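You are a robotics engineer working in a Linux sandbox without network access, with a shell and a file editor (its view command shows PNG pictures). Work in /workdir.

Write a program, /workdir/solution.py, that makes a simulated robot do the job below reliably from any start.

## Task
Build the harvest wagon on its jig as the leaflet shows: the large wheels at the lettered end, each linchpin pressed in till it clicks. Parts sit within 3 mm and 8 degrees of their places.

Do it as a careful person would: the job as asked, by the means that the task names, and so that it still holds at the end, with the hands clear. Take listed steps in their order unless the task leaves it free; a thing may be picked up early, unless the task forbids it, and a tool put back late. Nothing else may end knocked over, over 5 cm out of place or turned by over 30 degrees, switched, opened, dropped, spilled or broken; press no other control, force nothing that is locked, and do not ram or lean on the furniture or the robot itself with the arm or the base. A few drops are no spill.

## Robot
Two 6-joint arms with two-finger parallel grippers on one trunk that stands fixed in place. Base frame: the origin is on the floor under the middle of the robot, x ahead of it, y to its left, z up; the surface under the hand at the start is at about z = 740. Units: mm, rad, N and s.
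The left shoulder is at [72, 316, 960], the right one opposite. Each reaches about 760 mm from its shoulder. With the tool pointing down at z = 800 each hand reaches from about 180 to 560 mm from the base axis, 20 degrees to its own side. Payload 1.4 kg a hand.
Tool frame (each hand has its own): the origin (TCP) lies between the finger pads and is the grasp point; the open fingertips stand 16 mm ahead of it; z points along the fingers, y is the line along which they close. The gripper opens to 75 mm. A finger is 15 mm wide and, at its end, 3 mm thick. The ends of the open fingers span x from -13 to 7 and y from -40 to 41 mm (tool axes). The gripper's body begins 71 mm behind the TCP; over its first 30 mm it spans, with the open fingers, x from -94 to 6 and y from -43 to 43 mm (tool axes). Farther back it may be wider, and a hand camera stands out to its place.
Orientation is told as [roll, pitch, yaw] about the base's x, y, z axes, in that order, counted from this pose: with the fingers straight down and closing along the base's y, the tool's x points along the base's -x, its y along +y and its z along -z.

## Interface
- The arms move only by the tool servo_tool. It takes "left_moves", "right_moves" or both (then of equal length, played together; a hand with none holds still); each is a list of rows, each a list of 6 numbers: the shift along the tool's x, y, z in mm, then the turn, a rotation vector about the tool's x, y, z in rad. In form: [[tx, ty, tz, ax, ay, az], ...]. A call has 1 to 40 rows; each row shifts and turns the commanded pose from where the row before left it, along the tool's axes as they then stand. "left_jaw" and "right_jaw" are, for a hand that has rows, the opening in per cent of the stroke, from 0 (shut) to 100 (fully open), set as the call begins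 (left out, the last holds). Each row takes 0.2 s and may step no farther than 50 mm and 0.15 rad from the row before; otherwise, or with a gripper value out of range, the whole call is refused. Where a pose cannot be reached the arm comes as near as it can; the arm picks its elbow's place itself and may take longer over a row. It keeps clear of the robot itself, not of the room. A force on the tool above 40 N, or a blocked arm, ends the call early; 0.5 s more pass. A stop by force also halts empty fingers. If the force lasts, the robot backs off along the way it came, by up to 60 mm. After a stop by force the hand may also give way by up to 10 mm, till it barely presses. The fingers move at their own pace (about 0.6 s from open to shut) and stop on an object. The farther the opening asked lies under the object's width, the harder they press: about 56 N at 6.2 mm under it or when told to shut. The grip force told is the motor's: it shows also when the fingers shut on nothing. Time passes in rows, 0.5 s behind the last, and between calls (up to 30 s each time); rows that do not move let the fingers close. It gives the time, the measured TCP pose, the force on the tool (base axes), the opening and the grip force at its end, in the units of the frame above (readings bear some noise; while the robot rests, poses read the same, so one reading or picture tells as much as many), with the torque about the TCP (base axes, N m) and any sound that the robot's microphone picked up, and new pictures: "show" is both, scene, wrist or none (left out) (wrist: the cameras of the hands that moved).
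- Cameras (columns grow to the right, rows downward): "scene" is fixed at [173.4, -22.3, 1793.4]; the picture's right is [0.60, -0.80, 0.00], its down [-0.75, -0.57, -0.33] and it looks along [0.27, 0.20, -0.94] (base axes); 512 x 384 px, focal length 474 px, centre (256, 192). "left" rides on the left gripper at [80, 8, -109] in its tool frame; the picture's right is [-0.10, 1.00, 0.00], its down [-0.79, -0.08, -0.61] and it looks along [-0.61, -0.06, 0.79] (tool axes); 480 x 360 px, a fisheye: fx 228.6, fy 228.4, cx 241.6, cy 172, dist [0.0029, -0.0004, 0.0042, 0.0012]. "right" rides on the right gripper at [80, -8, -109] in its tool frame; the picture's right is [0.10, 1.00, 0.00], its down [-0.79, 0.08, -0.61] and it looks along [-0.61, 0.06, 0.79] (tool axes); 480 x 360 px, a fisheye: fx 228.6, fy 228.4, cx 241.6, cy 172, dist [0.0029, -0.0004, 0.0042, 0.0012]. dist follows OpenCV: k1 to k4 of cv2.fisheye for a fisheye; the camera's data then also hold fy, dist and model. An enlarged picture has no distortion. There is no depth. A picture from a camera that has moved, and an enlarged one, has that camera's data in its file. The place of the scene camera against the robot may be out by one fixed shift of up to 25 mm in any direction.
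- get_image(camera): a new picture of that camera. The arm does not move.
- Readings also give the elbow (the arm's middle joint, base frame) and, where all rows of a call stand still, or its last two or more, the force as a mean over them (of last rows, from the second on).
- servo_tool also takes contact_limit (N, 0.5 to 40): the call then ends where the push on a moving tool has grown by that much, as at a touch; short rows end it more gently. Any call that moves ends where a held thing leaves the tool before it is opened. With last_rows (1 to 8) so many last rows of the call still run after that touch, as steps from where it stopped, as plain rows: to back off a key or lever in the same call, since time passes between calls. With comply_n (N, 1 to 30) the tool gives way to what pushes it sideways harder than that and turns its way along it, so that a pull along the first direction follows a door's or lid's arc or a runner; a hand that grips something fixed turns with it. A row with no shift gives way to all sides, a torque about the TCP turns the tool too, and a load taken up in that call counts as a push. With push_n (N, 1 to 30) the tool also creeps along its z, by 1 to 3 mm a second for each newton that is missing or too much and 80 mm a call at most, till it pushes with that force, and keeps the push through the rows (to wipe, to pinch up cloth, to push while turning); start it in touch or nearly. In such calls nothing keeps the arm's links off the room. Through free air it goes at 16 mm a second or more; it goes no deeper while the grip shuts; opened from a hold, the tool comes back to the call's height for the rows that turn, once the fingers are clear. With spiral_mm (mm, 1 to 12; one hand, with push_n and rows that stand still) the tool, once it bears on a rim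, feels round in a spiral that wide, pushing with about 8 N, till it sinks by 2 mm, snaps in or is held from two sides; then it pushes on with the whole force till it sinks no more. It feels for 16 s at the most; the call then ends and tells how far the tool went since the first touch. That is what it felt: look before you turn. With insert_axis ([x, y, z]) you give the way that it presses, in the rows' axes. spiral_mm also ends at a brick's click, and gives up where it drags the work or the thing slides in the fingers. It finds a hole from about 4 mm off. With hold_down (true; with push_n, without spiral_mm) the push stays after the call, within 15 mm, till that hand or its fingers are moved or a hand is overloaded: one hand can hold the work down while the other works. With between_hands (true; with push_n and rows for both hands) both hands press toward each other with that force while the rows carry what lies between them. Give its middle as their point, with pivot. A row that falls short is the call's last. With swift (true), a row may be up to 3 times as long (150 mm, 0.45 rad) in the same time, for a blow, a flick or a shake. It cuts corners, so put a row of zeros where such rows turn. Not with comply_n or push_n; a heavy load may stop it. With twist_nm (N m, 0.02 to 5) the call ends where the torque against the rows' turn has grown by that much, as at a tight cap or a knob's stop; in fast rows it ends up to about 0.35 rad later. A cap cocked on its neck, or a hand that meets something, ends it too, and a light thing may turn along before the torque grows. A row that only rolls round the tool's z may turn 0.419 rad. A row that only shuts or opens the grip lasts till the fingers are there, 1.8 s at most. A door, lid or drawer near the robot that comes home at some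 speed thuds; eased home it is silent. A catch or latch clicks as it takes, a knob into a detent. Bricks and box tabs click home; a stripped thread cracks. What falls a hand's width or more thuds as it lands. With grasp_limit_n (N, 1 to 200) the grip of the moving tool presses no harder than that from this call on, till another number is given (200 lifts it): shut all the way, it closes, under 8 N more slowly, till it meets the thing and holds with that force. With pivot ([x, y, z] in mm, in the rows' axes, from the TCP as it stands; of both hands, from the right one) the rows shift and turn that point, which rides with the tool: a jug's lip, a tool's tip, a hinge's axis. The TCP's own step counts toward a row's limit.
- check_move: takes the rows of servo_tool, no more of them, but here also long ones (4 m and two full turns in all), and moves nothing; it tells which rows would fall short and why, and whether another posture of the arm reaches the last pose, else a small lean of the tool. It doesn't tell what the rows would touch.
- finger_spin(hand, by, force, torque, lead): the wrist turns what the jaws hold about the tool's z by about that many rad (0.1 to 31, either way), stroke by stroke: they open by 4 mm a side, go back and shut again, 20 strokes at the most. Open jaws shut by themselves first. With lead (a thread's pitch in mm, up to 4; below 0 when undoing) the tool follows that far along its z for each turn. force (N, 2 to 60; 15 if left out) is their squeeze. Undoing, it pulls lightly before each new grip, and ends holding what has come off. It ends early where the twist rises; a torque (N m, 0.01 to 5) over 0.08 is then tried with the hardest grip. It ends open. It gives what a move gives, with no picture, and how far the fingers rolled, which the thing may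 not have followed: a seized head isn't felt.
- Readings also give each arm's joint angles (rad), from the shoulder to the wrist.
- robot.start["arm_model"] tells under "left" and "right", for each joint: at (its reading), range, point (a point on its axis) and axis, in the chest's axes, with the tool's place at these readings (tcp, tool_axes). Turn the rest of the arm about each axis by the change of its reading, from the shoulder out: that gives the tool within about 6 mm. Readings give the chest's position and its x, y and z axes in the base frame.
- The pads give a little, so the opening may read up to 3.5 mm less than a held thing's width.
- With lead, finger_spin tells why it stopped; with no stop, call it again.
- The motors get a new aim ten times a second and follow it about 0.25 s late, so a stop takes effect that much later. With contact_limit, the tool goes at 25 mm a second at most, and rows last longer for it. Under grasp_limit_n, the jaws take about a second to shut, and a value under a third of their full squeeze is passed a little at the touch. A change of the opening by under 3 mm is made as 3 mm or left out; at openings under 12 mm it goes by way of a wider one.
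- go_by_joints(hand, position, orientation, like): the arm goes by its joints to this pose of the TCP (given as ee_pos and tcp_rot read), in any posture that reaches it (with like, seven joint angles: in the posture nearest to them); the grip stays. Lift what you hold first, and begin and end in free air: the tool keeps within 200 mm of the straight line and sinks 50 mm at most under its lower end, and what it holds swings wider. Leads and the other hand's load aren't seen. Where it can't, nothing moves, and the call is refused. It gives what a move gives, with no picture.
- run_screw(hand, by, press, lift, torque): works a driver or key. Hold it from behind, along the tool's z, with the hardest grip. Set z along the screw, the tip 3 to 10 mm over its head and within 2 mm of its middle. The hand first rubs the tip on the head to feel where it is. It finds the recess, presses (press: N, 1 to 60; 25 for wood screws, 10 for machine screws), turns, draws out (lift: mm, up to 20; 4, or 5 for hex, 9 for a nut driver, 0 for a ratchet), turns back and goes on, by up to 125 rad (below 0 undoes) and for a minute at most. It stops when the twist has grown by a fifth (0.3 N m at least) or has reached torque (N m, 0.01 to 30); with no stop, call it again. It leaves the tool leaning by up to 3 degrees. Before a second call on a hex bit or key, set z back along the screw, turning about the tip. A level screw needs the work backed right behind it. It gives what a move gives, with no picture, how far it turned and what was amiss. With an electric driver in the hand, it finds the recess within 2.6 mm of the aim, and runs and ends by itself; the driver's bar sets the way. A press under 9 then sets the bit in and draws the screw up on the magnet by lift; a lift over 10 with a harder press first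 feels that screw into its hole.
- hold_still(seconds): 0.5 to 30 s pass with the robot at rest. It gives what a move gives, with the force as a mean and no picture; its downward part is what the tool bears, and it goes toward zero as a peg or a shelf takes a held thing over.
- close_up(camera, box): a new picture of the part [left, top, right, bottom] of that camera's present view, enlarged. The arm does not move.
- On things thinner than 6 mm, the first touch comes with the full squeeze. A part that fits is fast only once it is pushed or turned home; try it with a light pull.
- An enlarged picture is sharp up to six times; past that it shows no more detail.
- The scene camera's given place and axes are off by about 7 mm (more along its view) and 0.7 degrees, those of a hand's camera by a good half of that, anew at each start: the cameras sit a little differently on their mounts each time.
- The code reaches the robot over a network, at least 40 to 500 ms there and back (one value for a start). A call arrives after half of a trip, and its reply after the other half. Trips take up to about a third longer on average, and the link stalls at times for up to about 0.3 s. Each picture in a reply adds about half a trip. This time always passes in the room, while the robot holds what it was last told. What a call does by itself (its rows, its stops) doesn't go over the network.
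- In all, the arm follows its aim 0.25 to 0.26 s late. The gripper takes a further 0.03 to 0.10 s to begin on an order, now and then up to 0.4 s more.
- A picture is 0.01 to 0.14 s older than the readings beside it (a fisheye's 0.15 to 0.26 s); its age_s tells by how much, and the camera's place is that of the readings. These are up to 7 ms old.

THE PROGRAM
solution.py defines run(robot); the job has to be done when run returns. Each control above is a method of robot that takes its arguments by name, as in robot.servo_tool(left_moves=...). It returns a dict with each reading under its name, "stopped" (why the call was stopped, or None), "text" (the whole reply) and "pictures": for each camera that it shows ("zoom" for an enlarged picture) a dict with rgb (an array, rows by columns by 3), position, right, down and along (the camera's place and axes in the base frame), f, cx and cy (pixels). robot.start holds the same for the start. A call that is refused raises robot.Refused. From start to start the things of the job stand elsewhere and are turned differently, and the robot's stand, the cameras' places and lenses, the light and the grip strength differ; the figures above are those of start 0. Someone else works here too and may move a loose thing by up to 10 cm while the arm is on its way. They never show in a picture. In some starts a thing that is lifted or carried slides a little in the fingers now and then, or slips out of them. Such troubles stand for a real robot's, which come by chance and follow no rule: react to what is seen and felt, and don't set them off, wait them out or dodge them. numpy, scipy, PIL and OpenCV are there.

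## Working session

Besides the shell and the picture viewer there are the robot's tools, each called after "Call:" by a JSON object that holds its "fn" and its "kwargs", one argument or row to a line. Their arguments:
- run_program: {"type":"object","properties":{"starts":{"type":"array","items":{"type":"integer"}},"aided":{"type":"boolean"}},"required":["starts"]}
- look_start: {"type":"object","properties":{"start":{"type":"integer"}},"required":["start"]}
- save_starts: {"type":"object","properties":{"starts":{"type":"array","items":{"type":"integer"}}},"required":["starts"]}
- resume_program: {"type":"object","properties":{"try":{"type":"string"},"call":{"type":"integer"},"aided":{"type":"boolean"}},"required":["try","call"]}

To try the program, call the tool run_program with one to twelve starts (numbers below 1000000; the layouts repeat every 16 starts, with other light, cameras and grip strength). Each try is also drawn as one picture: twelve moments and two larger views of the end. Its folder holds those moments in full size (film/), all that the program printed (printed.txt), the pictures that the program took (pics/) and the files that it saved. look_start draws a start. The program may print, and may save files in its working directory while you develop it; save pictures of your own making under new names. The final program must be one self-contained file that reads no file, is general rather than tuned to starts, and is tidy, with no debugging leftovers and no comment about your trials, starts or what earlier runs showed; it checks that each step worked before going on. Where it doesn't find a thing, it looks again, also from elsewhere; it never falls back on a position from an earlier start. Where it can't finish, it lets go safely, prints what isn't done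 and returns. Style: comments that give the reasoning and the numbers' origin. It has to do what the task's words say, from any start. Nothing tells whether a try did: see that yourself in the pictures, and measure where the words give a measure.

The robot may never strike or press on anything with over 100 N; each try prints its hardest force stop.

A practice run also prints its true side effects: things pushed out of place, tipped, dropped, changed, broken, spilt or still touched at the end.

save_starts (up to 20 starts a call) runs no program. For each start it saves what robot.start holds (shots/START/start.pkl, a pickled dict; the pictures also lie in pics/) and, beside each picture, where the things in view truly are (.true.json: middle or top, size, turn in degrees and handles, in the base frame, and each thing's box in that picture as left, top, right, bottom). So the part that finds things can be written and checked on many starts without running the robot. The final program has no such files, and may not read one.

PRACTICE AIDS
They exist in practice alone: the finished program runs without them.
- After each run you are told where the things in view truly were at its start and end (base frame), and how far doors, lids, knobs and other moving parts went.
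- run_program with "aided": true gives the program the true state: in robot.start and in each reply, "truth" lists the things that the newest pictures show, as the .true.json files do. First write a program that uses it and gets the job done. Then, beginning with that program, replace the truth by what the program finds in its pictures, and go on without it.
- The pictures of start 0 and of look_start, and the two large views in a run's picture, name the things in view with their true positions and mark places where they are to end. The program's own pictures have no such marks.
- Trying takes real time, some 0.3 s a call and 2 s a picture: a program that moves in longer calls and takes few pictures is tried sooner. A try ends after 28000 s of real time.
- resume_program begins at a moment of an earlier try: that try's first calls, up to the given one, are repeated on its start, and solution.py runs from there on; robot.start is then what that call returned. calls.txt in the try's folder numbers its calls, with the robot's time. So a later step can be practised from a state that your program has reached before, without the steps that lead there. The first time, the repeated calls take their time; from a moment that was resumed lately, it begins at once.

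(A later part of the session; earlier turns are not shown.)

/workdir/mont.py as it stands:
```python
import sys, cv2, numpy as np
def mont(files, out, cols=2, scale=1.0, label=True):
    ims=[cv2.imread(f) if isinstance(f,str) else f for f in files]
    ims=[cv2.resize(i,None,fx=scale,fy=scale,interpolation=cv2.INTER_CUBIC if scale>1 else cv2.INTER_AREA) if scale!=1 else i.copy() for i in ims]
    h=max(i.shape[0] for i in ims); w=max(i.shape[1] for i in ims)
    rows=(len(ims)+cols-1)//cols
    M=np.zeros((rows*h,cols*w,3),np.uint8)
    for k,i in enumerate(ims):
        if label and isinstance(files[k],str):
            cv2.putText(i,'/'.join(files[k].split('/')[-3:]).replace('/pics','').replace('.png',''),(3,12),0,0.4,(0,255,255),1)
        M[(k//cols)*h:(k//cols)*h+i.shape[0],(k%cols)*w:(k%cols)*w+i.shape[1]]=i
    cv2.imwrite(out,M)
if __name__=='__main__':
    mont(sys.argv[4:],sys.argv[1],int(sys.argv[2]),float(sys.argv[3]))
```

View /workdir/v/a.png

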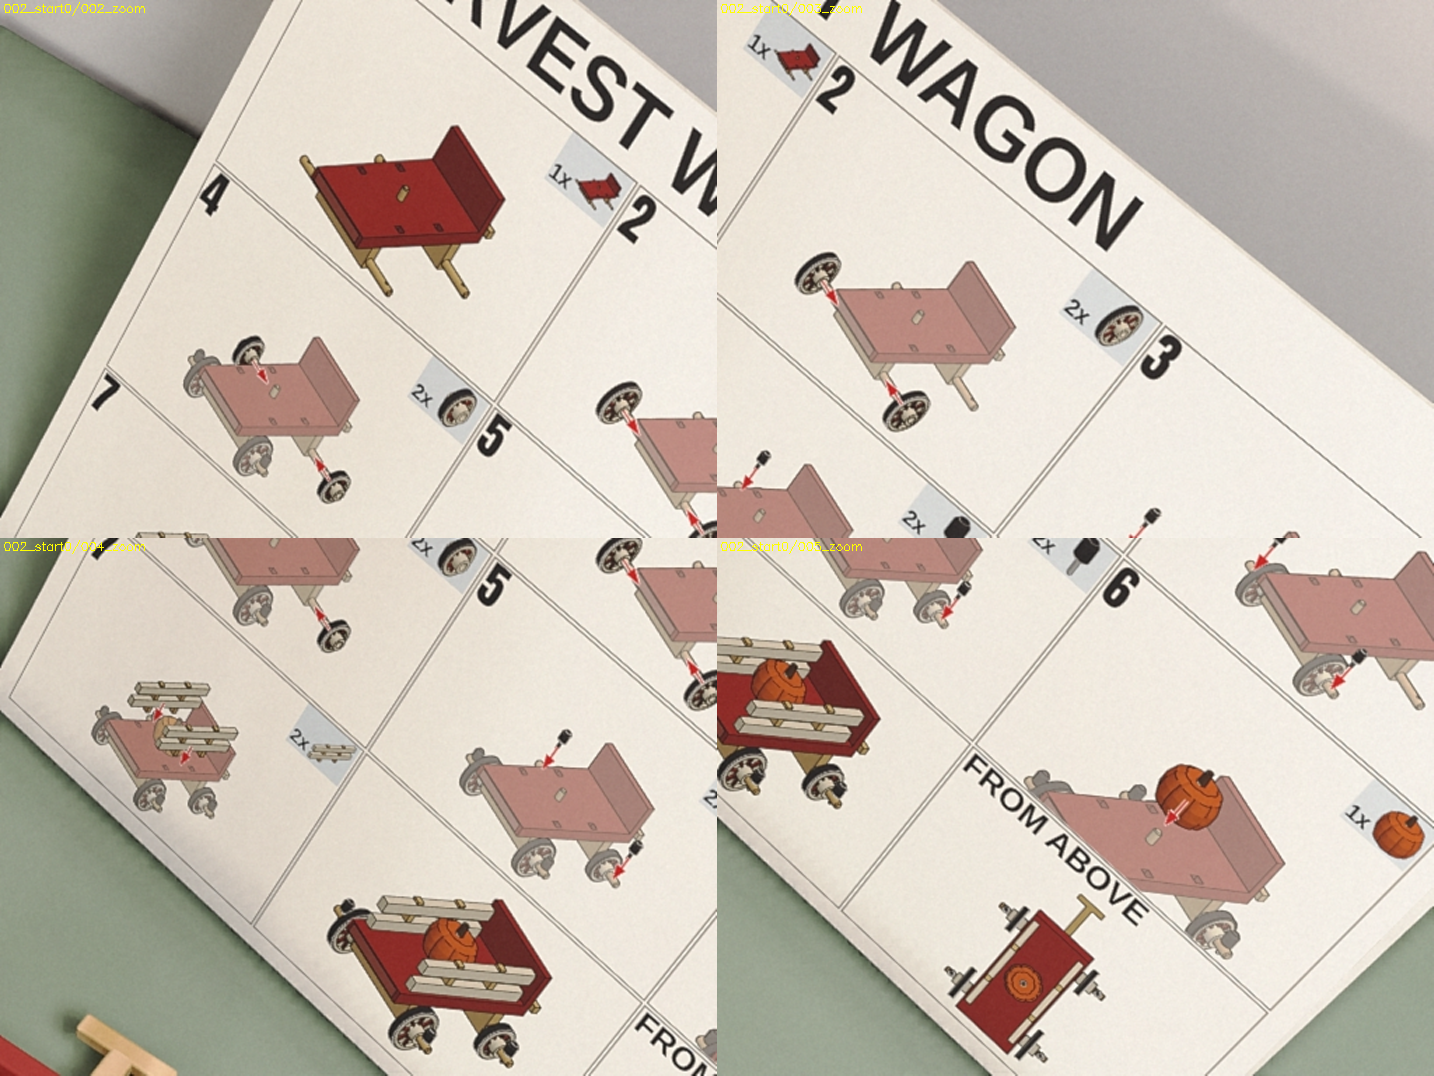

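View /workdir/v/b.png

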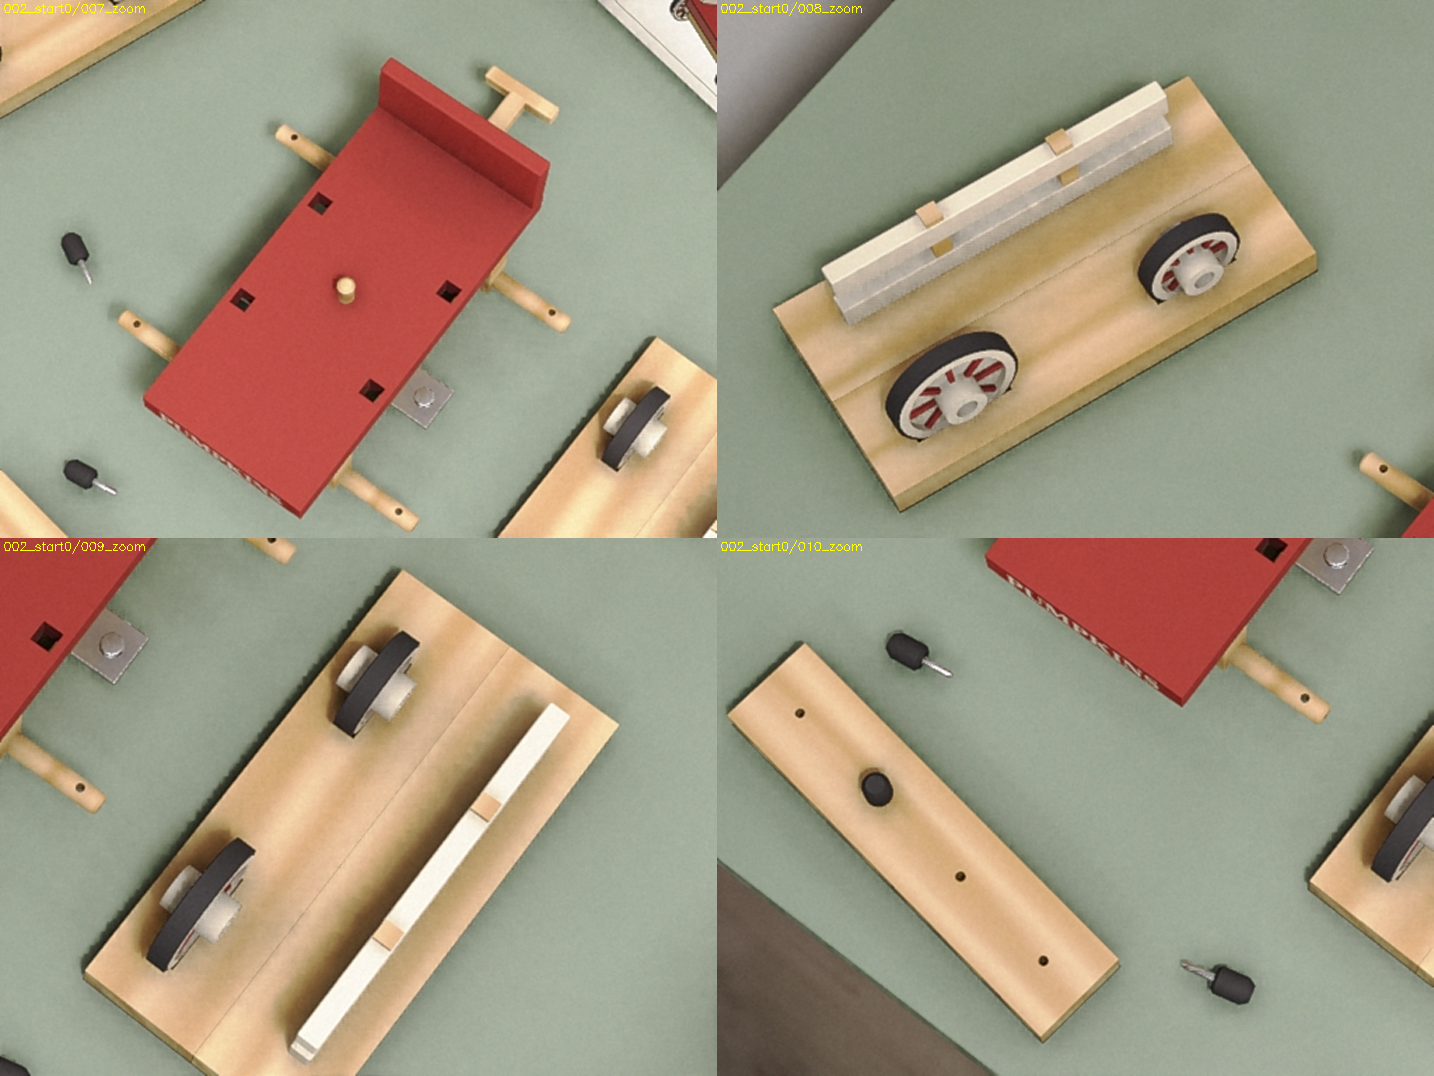

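View /workdir/v/c.png

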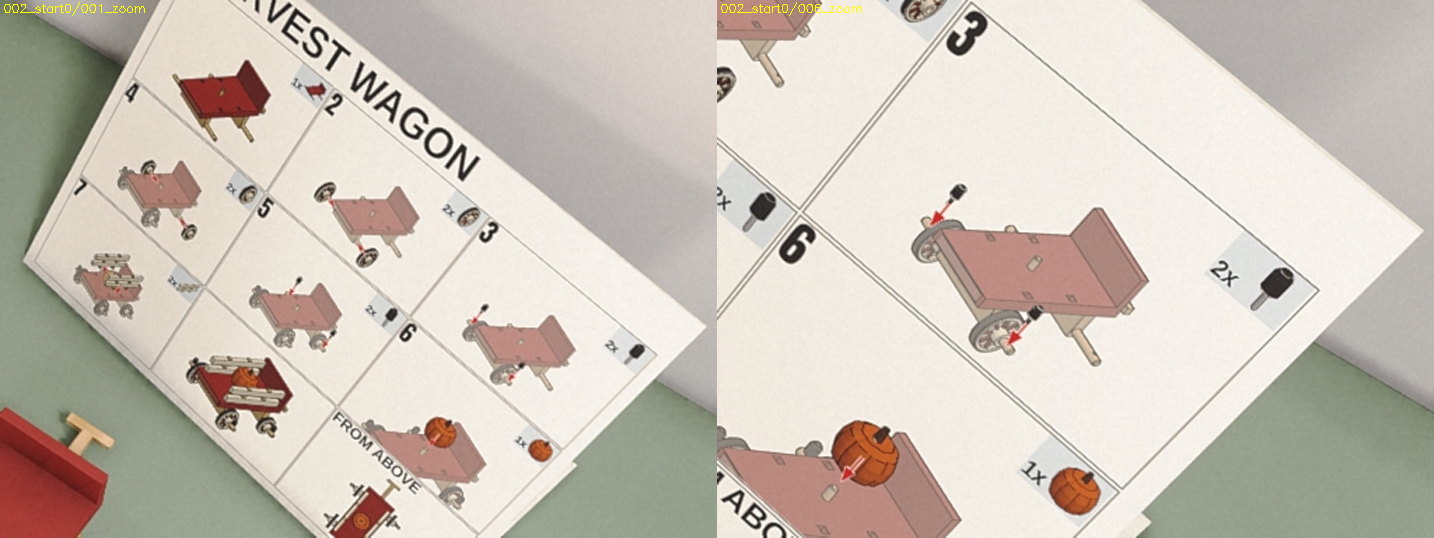

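```bash
cd /workdir; ls shots/1 shots/1/pics; python3 - <<'EOF'
import pickle, json, cv2, numpy as np
from mont import mont
ims=[]
for s in range(16):
    d=pickle.load(open(f'shots/{s}/start.pkl','rb'))
    im=cv2.cvtColor(d['pictures']['scene']['rgb'],cv2.COLOR_RGB2BGR).copy()
    cv2.putText(im,str(s),(5,20),0,0.7,(0,255,255),2)
    ims.append(im)
    p=d['pictures']['scene']
    print(s,d['left_ee_pos'],d['right_ee_pos'],d['chest position'],p['position'],p['along'],p['f'])
    th={}
    for c in ['scene','left','right']:
        for t in json.load(open(f'shots/{s}/pics/000_{c}.true.json'))['things']:
            th[(t['name'],tuple(t['centre']))]=t
    print('   ', '; '.join(f"{k[0][:7]} {[int(x) for x in k[1]]} {t.get('yaw')} t{t.get('tilt')}" for k,t in th.items() if 'brown' not in k[0]))
mont(ims[:8],'v/a.png',3,1.0)
mont(ims[8:],'v/b.png',3,1.0)
EOF
```

```text
shots/1:
pics
start.pkl

shots/1/pics:
000_left.json
000_left.png
000_left.true.json
000_right.json
000_right.png
000_right.true.json
000_scene.json
000_scene.png
000_scene.true.json
0 [191.8, 525.4, 1006.8] [395.1, -297.9, 884.2] [0.1, 0.0, 960.2] [ 173.4  -22.3 1793.4] [ 0.2653  0.1992 -0.9433] 473.9
    large w [469, 406, 775] 160.0 t90; small w [572, 368, 769] -20.0 t90; stake s [544, 442, 769] -110.0 t0; large w [410, 33, 775] 178.0 t90; small w [520, 30, 769] -2.0 t90; stake s [466, -28, 769] -92.0 t0; wagon p [507, -170, 766] -131.0 t0; linchpi [299, 202, 757] -98.0 t0; linchpi [436, 300, 745] -118.0 t90; linchpi [351, 225, 745] -82.0 t90; linchpi [321, 61, 745] 103.0 t90
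1 [272.9, 350.5, 1006.9] [312.8, -367.3, 1003.9] [0.0, -0.1, 959.8] [ 275.1   58.1 1814.2] [ 0.206   0.169  -0.9639] 527.5
    large w [509, 396, 775] -168.0 t90; small w [617, 419, 769] 12.0 t90; stake s [554, 467, 769] -78.0 t0; large w [397, 85, 775] 163.0 t90; small w [502, 54, 769] -16.0 t90; stake s [435, 11, 769] -106.0 t0; wagon p [612, 35, 766] -165.0 t0; linchpi [256, 232, 745] 99.0 t90; linchpi [403, 333, 745] 27.0 t90; linchpi [283, 154, 745] 54.0 t90; linchpi [290, 35, 745] 9.0 t90; linchpi [320, 220, 748] -90.0 t0
2 [273.2, 285.4, 1006.8] [399.3, -302.8, 883.7] [-0.1, -0.0, 960.0] [ 195.3 -144.  1767.3] [ 0.1138  0.2998 -0.9472] 365.4
    large w [462, 351, 775] -159.0 t90; small w [565, 390, 769] 20.0 t90; stake s [495, 428, 769] -70.0 t0; large w [301, 22, 775] -174.0 t90; small w [410, 33, 769] 6.0 t90; stake s [365, -32, 769] -84.0 t0; wagon p [521, -4, 766] -106.0 t0; linchpi [312, 238, 745] 10.0 t90; linchpi [231, 244, 745] 91.0 t90; linchpi [210, 164, 745] -17.0 t90; linchpi [245, 108, 745] -175.0 t90
3 [169.7, 533.3, 1008.4] [398.2, -300.5, 883.4] [-0.0, -0.1, 959.8] [ 258.3 -198.3 1768.6] [ 0.1809  0.406  -0.8958] 526.8
    large w [442, 363, 775] -158.0 t90; small w [544, 405, 769] 22.0 t90; stake s [473, 441, 769] -68.0 t0; large w [320, 20, 775] -171.0 t90; small w [428, 37, 769] 9.0 t90; stake s [386, -30, 769] -81.0 t0; wagon p [548, 27, 766] 101.0 t0; linchpi [282, 336, 745] -8.0 t90; linchpi [342, 338, 745] 178.0 t90; linchpi [320, 148, 757] -90.0 t0; linchpi [347, 105, 745] -17.0 t90
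4 [272.0, 347.1, 1006.9] [397.9, -298.0, 883.7] [0.0, -0.0, 959.9] [ 175.6  -57.7 1782.7] [ 0.2288  0.266  -0.9364] 378.1
    large w [514, 443, 775] -160.0 t90; small w [618, 480, 769] 19.0 t90; stake s [549, 519, 769] -70.0 t0; large w [426, 132, 775] 176.0 t90; small w [536, 125, 769] -3.0 t90; stake s [481, 68, 769] -94.0 t0; wagon p [479, -38, 766] -89.0 t0; linchpi [320, 292, 757] -90.0 t0; linchpi [392, 416, 745] -149.0 t90; linchpi [285, 201, 745] -123.0 t90; linchpi [283, 135, 745] -106.0 t90
5 [256.3, 299.9, 1006.8] [307.6, -380.2, 1004.6] [-0.0, 0.0, 960.0] [ 304.7  -36.2 1839.9] [ 0.1489  0.2686 -0.9517] 514.8
    large w [359, 349, 775] 178.0 t90; small w [469, 344, 769] -3.0 t90; stake s [419, 407, 769] -92.0 t0; large w [467, 16, 775] -173.0 t90; small w [576, 30, 769] 7.0 t90; stake s [532, -36, 769] -83.0 t0; wagon p [728, 71, 766] 176.0 t0; linchpi [321, 200, 745] 77.0 t90; linchpi [447, 291, 745] -178.0 t90; linchpi [305, 151, 745] 103.0 t90; linchpi [387, 15, 745] 13.0 t90; linchpi [370, 170, 748] -90.0 t0; wheel r [418, 377, 748] -92.0 t0
6 [268.3, 57.3, 1007.3] [283.4, -176.3, 1027.8] [-0.0, -0.2, 960.0] [ 127.8 -976.2 1670.8] [ 0.1747  0.7329 -0.6575] 527.5
    large w [331, 103, 775] -174.0 t90; small w [441, 114, 769] 6.0 t90; stake s [383, 169, 769] -84.0 t0; large w [324, -194, 775] -178.0 t90; small w [434, -190, 769] 2.0 t90; stake s [384, -252, 769] -88.0 t0; wagon p [591, -276, 766] -6.0 t0; linchpi [230, 120, 745] 28.0 t90; linchpi [231, 79, 745] 137.0 t90; linchpi [216, -92, 745] 137.0 t90; linchpi [246, -161, 745] 35.0 t90; linchpi [270, -30, 748] -90.0 t0; wagon b [457, -30, 805] -90.0 t0; wheel r [383, -222, 748] -88.0 t0; wheel r [386, 139, 748] -84.0 t0
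7 [225.3, 324.8, 1006.9] [398.9, -301.4, 883.0] [0.3, -0.1, 959.9] [ 179.7 -222.  1824.1] [ 0.2232  0.4528 -0.8632] 527.5
    large w [375, 437, 775] 152.0 t90; small w [472, 385, 769] -28.0 t90; stake s [454, 463, 769] -118.0 t0; large w [338, 89, 775] 174.0 t90; small w [447, 77, 769] -6.0 t90; stake s [389, 23, 769] -96.0 t0; wagon p [602, -37, 766] 43.0 t0; linchpi [254, 383, 745] -157.0 t90; linchpi [305, 375, 745] 89.0 t90; linchpi [324, 220, 757] -89.0 t0; linchpi [294, 197, 745] 176.0 t90
8 [156.5, 540.2, 1007.1] [398.0, -298.0, 883.9] [0.0, 0.1, 959.9] [  89.9   62.4 2176. ] [ 0.3224  0.0705 -0.944 ] 527.5
    large w [412, 443, 775] -160.0 t90; small w [515, 481, 769] 20.0 t90; stake s [445, 519, 769] -70.0 t0; large w [447, 87, 775] -168.0 t90; small w [554, 110, 769] 12.0 t90; stake s [516, 41, 769] -78.0 t0; wagon p [729, 36, 766] 10.0 t0; linchpi [331, 284, 745] -42.0 t90; linchpi [410, 290, 745] 90.0 t90; linchpi [342, 152, 745] 94.0 t90
9 [234.8, 493.1, 1006.7] [285.8, -427.2, 1005.2] [0.2, -0.0, 960.1] [ 168.4   34.6 1825.4] [ 0.2547  0.0012 -0.967 ] 379.0
    large w [468, 234, 775] 173.0 t90; small w [577, 222, 769] -7.0 t90; stake s [532, 287, 769] -97.0 t0; large w [389, -66, 775] 172.0 t90; small w [498, -82, 769] -8.0 t90; stake s [438, -134, 769] -98.0 t0; wagon p [610, -155, 766] -173.0 t0; linchpi [316, 224, 745] 47.0 t90; linchpi [366, 261, 745] -129.0 t90; linchpi [261, 26, 745] 169.0 t90; linchpi [288, -73, 745] -131.0 t90
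10 [288.9, 270.3, 1007.1] [270.7, -31.7, 1007.1] [-0.1, -0.0, 960.1] [ 276.4 -559.3 1393.6] [ 0.179   0.7543 -0.6317] 440.3
    large w [429, 314, 775] -169.0 t90; small w [537, 335, 769] 11.0 t90; stake s [475, 384, 769] -79.0 t0; large w [326, -37, 775] -179.0 t90; small w [436, -35, 769] 1.0 t90; stake s [385, -96, 769] -89.0 t0; wagon p [441, -204, 766] -84.0 t0; linchpi [357, 167, 745] -54.0 t90; linchpi [383, 235, 745] -25.0 t90; linchpi [261, 110, 745] -128.0 t90; linchpi [267, 51, 745] 92.0 t90; wheel r [385, -66, 748] -89.0 t0; linchpi [320, 120, 748] -90.0 t0; wagon b [508, 120, 805] -90.0 t0; wheel r [480, 354, 748] -79.0 t0
11 [312.7, 241.4, 1007.1] [399.2, -297.9, 883.7] [-0.3, -0.1, 960.0] [ 247.9 -430.8 1623.9] [ 0.1793  0.5382 -0.8235] 412.8
    large w [376, 319, 775] -171.0 t90; small w [485, 335, 769] 8.0 t90; stake s [425, 387, 769] -82.0 t0; large w [454, -6, 775] 160.0 t90; small w [558, -44, 769] -20.0 t90; stake s [488, -82, 769] -110.0 t0; wagon p [695, 20, 766] 164.0 t0; linchpi [334, 199, 745] 43.0 t90; linchpi [381, 237, 757] -89.0 t0; linchpi [382, 149, 757] -89.0 t0; linchpi [321, 53, 745] 56.0 t90
12 [306.0, 130.6, 1007.9] [259.5, -87.1, 1007.0] [-0.1, 0.0, 959.9] [ 217.6 -624.5 1488.7] [ 0.2345  0.6624 -0.7115] 522.4
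    large w [396, 152, 775] -173.0 t90; small w [505, 166, 769] 7.0 t90; stake s [446, 219, 769] -83.0 t0; large w [336, -201, 775] 178.0 t90; small w [446, -204, 769] -1.0 t90; stake s [393, -263, 769] -92.0 t0; wagon p [560, -184, 766] 16.0 t0; linchpi [301, 138, 745] 78.0 t90; linchpi [224, 102, 745] -117.0 t90; linchpi [232, -173, 745] 89.0 t90; linchpi [308, 2, 745] -67.0 t90; linchpi [270, -30, 748] -90.0 t0; wagon b [457, -30, 805] -90.0 t0; wheel r [450, 189, 748] -83.0 t0; wheel r [394, -233, 748] -92.0 t0
13 [325.6, 223.7, 1007.4] [288.1, -419.0, 1003.8] [-0.0, -0.2, 960.1] [ 198.4 -287.8 1808.9] [ 0.1569  0.3751 -0.9136] 493.2
    large w [432, 192, 775] -179.0 t90; small w [542, 195, 769] 1.0 t90; stake s [489, 254, 769] -89.0 t0; large w [301, -115, 775] -159.0 t90; small w [404, -76, 769] 21.0 t90; stake s [377, -150, 769] -69.0 t0; wagon p [631, -167, 766] 178.0 t0; linchpi [229, 79, 745] -67.0 t90; linchpi [240, 283, 745] 131.0 t90; linchpi [225, 27, 745] -72.0 t90; linchpi [298, 55, 757] -85.0 t0; linchpi [292, 121, 748] -85.0 t0
14 [196.1, 523.8, 1006.7] [303.0, -387.2, 1004.7] [0.0, 0.3, 960.2] [  42.   -62.1 2176.1] [ 0.3304  0.099  -0.9386] 527.5
    large w [450, 351, 775] -164.0 t90; small w [556, 382, 769] 16.0 t90; stake s [489, 425, 769] -74.0 t0; large w [620, 10, 775] 158.0 t90; small w [722, -30, 769] -21.0 t90; stake s [652, -67, 769] -112.0 t0; wagon p [418, -26, 766] 136.0 t0; linchpi [396, 275, 745] -82.0 t90; linchpi [448, 47, 745] -86.0 t90; linchpi [398, 62, 745] 44.0 t90
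15 [316.4, 433.4, 1007.7] [398.8, -297.6, 883.4] [0.3, -0.3, 960.0] [ 191.7   76.4 1793.9] [ 0.1852  0.0232 -0.9824] 443.0
    large w [375, 392, 775] 174.0 t90; small w [484, 381, 769] -6.0 t90; stake s [439, 446, 769] -96.0 t0; large w [337, 15, 775] -175.0 t90; small w [447, 25, 769] 5.0 t90; stake s [400, -39, 769] -85.0 t0; wagon p [559, 0, 766] -122.0 t0; linchpi [228, 196, 745] -35.0 t90; linchpi [305, 279, 745] -15.0 t90; linchpi [234, 132, 745] -127.0 t90; linchpi [311, 99, 745] -13.0 t90
```

View /workdir/v/a.png

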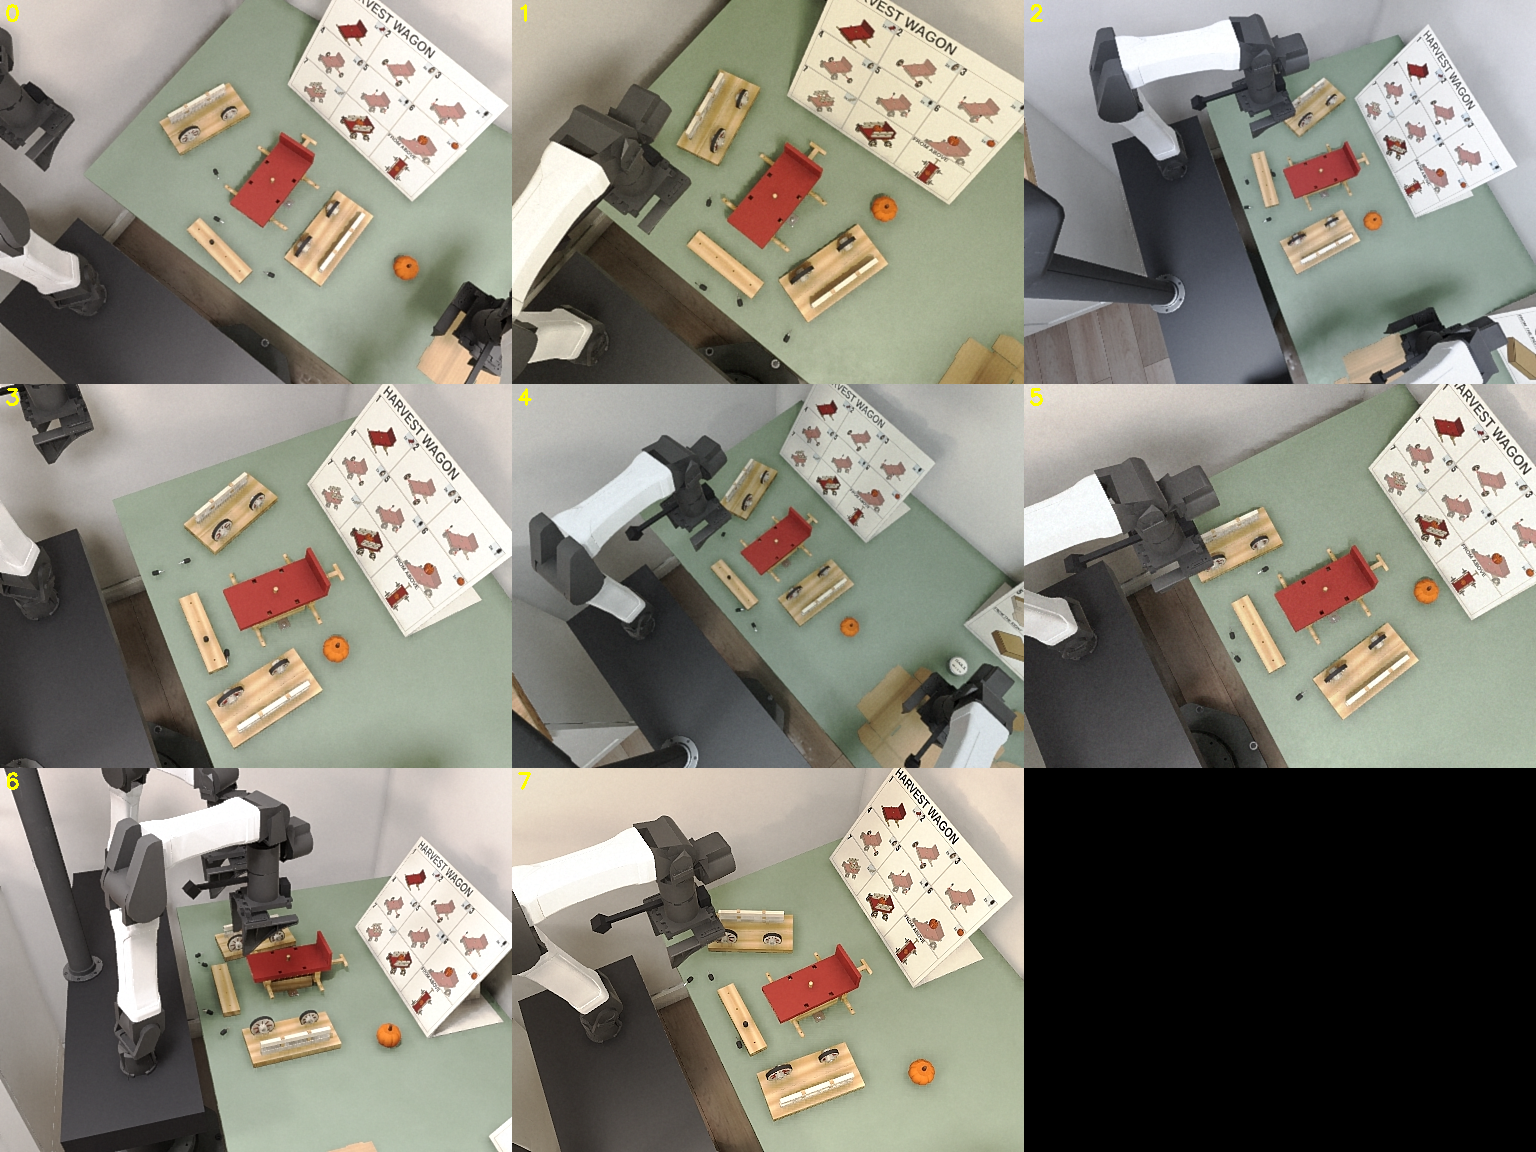

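View /workdir/v/b.png

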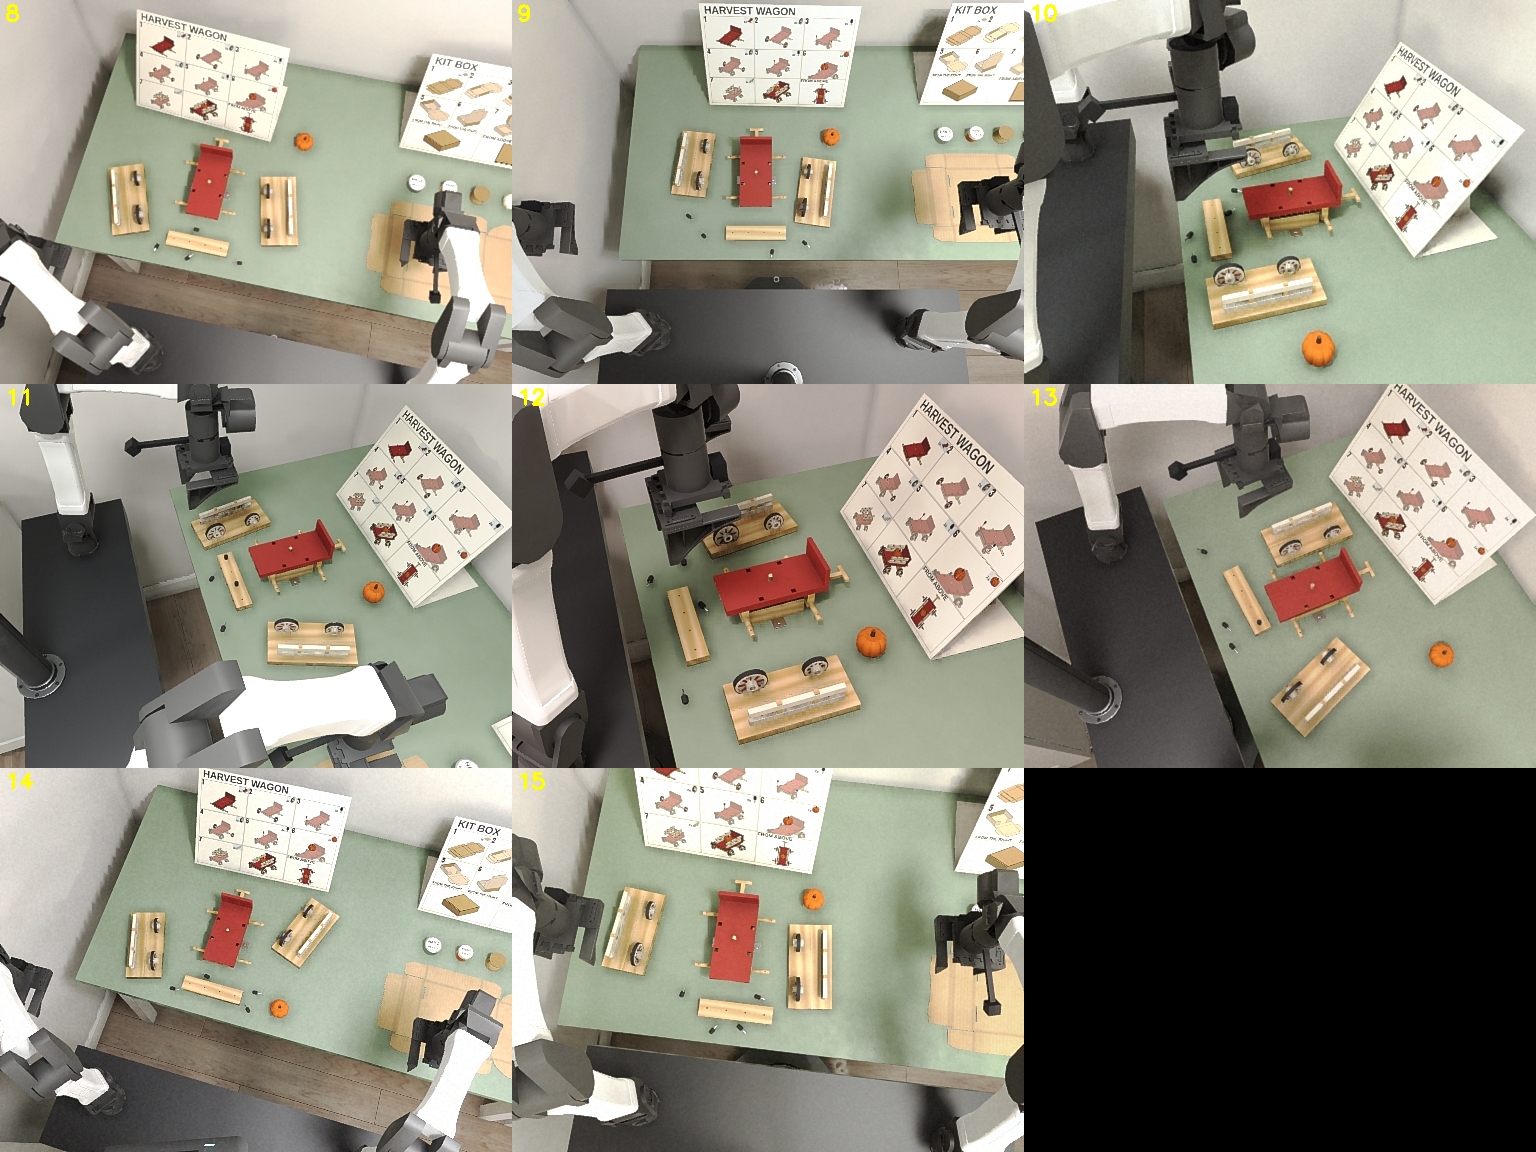

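```bash
cd /workdir; python3 - <<'EOF'
import pickle, json, numpy as np
from scipy.spatial.transform import Rotation as Ro
np.set_printoptions(precision=2,suppress=True,linewidth=150)
seen=set()
for s in range(16):
    for c in ['scene','left','right']:
        for t in json.load(open(f'shots/{s}/pics/000_{c}.true.json'))['things']:
            k=(t['name'],str(t.get('size')))
            if k not in seen and 'brown' not in t['name']: seen.add(k); print(s,t)
for s in [0,1,6,10]:
  d=pickle.load(open(f'shots/{s}/start.pkl','rb'))
  for side in ['left','right']:
    m=d['arm_model'][side]
    P=np.array(m['point']);A=np.array(m['axis']);tcp=np.array(m['tcp']);T=np.array(m['tool_axes']).T
    q=np.array(m['at']); z=np.array([0,0,0,np.pi/2,np.pi/2,np.pi/2,0])
    for i in range(7):
        if i==2: continue
        R=Ro.from_rotvec(A[i]/np.linalg.norm(A[i])*(z[i]-q[i])).as_matrix()
        for j in range(i+1,7): P[j]=P[i]+R@(P[j]-P[i]); A[j]=R@A[j]
        tcp=P[i]+R@(tcp-P[i]); T=R@T
    print(s,side,P[[0,1,3,4,5,6]].round(1).tolist(),tcp); print('    ',A[[0,1,3,4,5,6]].round(3).tolist(),T.T.round(3).tolist())
  print({c:(p['f'],p['cx'],p['cy'],p.get('dist')) for c,p in d['pictures'].items()})
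  for side in ['left','right']:
    p=d['pictures'][side]; R=Ro.from_euler('xyz',d[side+'_tcp_rot']).as_matrix()@np.diag([-1,1,-1.])
    print(R.T@(p['position']-np.array(d[side+'_ee_pos'])),R.T@p['right'],R.T@p['along'])
EOF
```

```text
0 {'name': 'large wheel', 'centre': [469.0, 406.0, 775.0], 'size': [55.0, 55.0, 24.0], 'yaw': 160.0, 'tilt': 90, 'foot_top_z': [747.0, 802.0], 'box': [178, 125, 200, 144]}
0 {'name': 'small wheel', 'centre': [572.0, 368.0, 769.0], 'size': [43.0, 43.0, 24.0], 'yaw': -20.0, 'tilt': 90, 'foot_top_z': [747.0, 790.0], 'box': [220, 106, 238, 121]}
0 {'name': 'stake side', 'centre': [544.0, 442.0, 769.0], 'size': [9.0, 156.0, 53.0], 'yaw': -110.0, 'tilt': 0, 'foot_top_z': [743.0, 796.0], 'box': [168, 84, 226, 124]}
0 {'name': 'wagon pumpkin', 'centre': [507.0, -170.0, 766.0], 'size': [52.0, 52.0, 52.0], 'yaw': -131.0, 'tilt': 0, 'foot_top_z': [740.0, 792.0], 'box': [393, 256, 419, 280]}
0 {'name': 'linchpin', 'centre': [299.0, 202.0, 757.0], 'size': [11.0, 11.0, 28.0], 'yaw': -98.0, 'tilt': 0, 'foot_top_z': [743.0, 771.0]}
1 {'name': 'linchpin block', 'centre': [320.0, 220.0, 748.0], 'size': [170.0, 40.0, 16.0], 'yaw': -90.0, 'tilt': 0, 'foot_top_z': [740.0, 756.0], 'box': [175, 231, 252, 299]}
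5 {'name': 'wheel rack', 'centre': [418.0, 377.0, 748.0], 'size': [100.0, 200.0, 16.0], 'yaw': -92.0, 'tilt': 0, 'foot_top_z': [740.0, 756.0], 'box': [174, 123, 259, 200]}
6 {'name': 'wagon bed', 'centre': [457.0, -30.0, 805.0], 'size': [172.0, 245.0, 86.0], 'yaw': -90.0, 'tilt': 0, 'foot_top_z': [762.0, 848.0], 'box': [246, 163, 348, 231]}
0 left [[60.0, 300.0, -40.9], [80.0, 300.0, 0.0], [80.0, 300.0, 264.0], [325.0, 300.0, 324.0], [364.5, 300.0, 250.0], [325.0, 300.0, 214.7]] [281.02 300.04  83.71]
     [[0.0, 0.0, -1.0], [0.0, 1.0, 0.0], [0.0, 1.0, 0.0], [0.0, 1.0, -0.0], [1.0, -0.0, 0.0], [-0.0, -0.0, 1.0]] [[-1.0, 0.0, -0.0], [0.0, 1.0, -0.0], [0.0, 0.0, -1.0]]
0 right [[60.0, -300.0, -40.9], [80.0, -300.0, 0.0], [80.0, -300.0, 264.0], [325.0, -299.9, 324.0], [364.4, -300.0, 250.0], [324.9, -300.0, 214.7]] [ 281.02 -299.99   83.7 ]
     [[0.0, 0.0, 1.0], [-0.0, 1.0, 0.0], [-0.0, 1.0, -0.0], [-0.0, 1.0, -0.0], [-1.0, -0.0, -0.0], [-0.0, -0.0, -1.0]] [[-1.0, -0.0, -0.0], [-0.0, 1.0, -0.0], [-0.0, -0.0, -1.0]]
{'scene': (473.9, 256.0, 192.0, None), 'right': (228.6, 241.6, 172.0, array([ 0., -0.,  0.,  0.])), 'left': (228.6, 241.6, 172.0, array([ 0., -0.,  0.,  0.]))}
[  78.66    7.57 -109.98] [-0.1  1.   0. ] [-0.61 -0.06  0.79]
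[  79.87   -7.98 -109.59] [ 0.1  1.  -0. ] [-0.61  0.06  0.79]
1 left [[60.0, 300.0, -40.9], [80.0, 300.0, 0.0], [80.0, 300.0, 264.0], [325.0, 300.0, 324.0], [364.5, 300.0, 250.0], [325.0, 300.0, 214.7]] [281.   300.06  83.65]
     [[0.0, 0.0, -1.0], [-0.0, 1.0, 0.0], [-0.0, 1.0, 0.0], [-0.0, 1.0, 0.0], [1.0, 0.0, -0.0], [0.0, -0.0, 1.0]] [[-1.0, -0.0, 0.0], [-0.0, 1.0, -0.0], [-0.0, 0.0, -1.0]]
1 right [[60.0, -300.0, -40.9], [79.9, -300.0, 0.0], [80.0, -300.0, 264.0], [325.0, -300.0, 324.0], [364.5, -300.0, 250.0], [324.9, -300.0, 214.7]] [ 280.98 -299.97   83.73]
     [[0.0, 0.0, 1.0], [0.0, 1.0, 0.0], [0.0, 1.0, -0.0], [0.0, 1.0, -0.0], [-1.0, 0.0, 0.0], [-0.0, -0.0, -1.0]] [[-1.0, -0.0, 0.0], [0.0, 1.0, -0.0], [-0.0, -0.0, -1.0]]
{'scene': (527.5, 256.0, 192.0, None), 'right': (228.6, 241.6, 172.0, array([ 0., -0.,  0.,  0.])), 'left': (228.6, 241.6, 172.0, array([ 0., -0.,  0.,  0.]))}
[  80.82    6.96 -110.08] [-0.1  1.  -0. ] [-0.61 -0.06  0.79]
[  80.18   -8.23 -109.1 ] [ 0.1  1.  -0. ] [-0.61  0.06  0.79]
6 left [[60.0, 300.0, -40.9], [79.9, 300.0, 0.0], [79.9, 300.0, 264.0], [325.0, 299.9, 324.1], [364.5, 300.0, 250.0], [325.0, 300.0, 214.8]] [281.02 300.07  83.71]
     [[0.0, 0.0, -1.0], [0.0, 1.0, 0.0], [0.0, 1.0, 0.0], [0.0, 1.0, 0.0], [1.0, -0.0, 0.0], [-0.0, 0.0, 1.0]] [[-1.0, 0.0, -0.0], [0.0, 1.0, 0.0], [0.0, -0.0, -1.0]]
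6 right [[60.0, -300.0, -40.9], [80.0, -300.0, 0.0], [80.0, -299.9, 264.0], [324.9, -300.0, 324.0], [364.5, -300.0, 250.0], [325.0, -300.0, 214.8]] [ 281.04 -300.02   83.72]
     [[0.0, 0.0, 1.0], [-0.0, 1.0, 0.0], [-0.0, 1.0, -0.0], [-0.0, 1.0, -0.0], [-1.0, -0.0, -0.0], [0.0, 0.0, -1.0]] [[-1.0, -0.0, -0.0], [-0.0, 1.0, 0.0], [0.0, 0.0, -1.0]]
{'scene': (527.5, 256.0, 192.0, None), 'right': (228.6, 241.6, 172.0, array([ 0., -0.,  0.,  0.])), 'left': (228.6, 241.6, 172.0, array([ 0., -0.,  0.,  0.]))}
[  80.66    9.09 -110.23] [-0.1  1.  -0. ] [-0.61 -0.06  0.79]
[  79.96   -7.69 -109.61] [ 0.1  1.  -0. ] [-0.61  0.06  0.79]
10 left [[60.0, 300.0, -40.9], [80.0, 299.9, 0.0], [80.0, 300.0, 264.0], [325.0, 299.9, 324.0], [364.5, 300.0, 250.0], [325.0, 300.0, 214.7]] [280.95 299.98  83.69]
     [[0.0, 0.0, -1.0], [-0.0, 1.0, 0.0], [-0.0, 1.0, -0.0], [-0.0, 1.0, 0.0], [1.0, 0.0, -0.0], [0.0, 0.0, 1.0]] [[-1.0, -0.0, 0.0], [-0.0, 1.0, -0.0], [-0.0, -0.0, -1.0]]
10 right [[60.0, -300.0, -40.9], [80.0, -300.0, 0.0], [80.0, -300.0, 264.0], [325.0, -300.0, 324.0], [364.5, -300.0, 250.0], [325.0, -300.0, 214.7]] [ 280.96 -300.     83.68]
     [[0.0, 0.0, 1.0], [-0.0, 1.0, 0.0], [-0.0, 1.0, -0.0], [-0.0, 1.0, -0.0], [-1.0, -0.0, -0.0], [0.0, -0.0, -1.0]] [[-1.0, -0.0, -0.0], [-0.0, 1.0, -0.0], [0.0, -0.0, -1.0]]
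{'scene': (440.3, 256.0, 192.0, None), 'right': (228.6, 241.6, 172.0, array([ 0., -0.,  0.,  0.])), 'left': (228.6, 241.6, 172.0, array([ 0., -0.,  0.,  0.]))}
[  79.38    9.27 -110.1 ] [-0.1  1.   0. ] [-0.61 -0.06  0.79]
[  80.26   -7.88 -109.34] [0.1 1.  0. ] [-0.61  0.06  0.79]
```

```bash
cd /workdir; python3 mont.py v/a.png 3 1.05 shots/6/pics/000_left.png shots/6/pics/000_right.png shots/12/pics/000_left.png shots/10/pics/000_right.png shots/13/pics/000_left.png shots/12/pics/000_right.png
```

```text
(no output)
```

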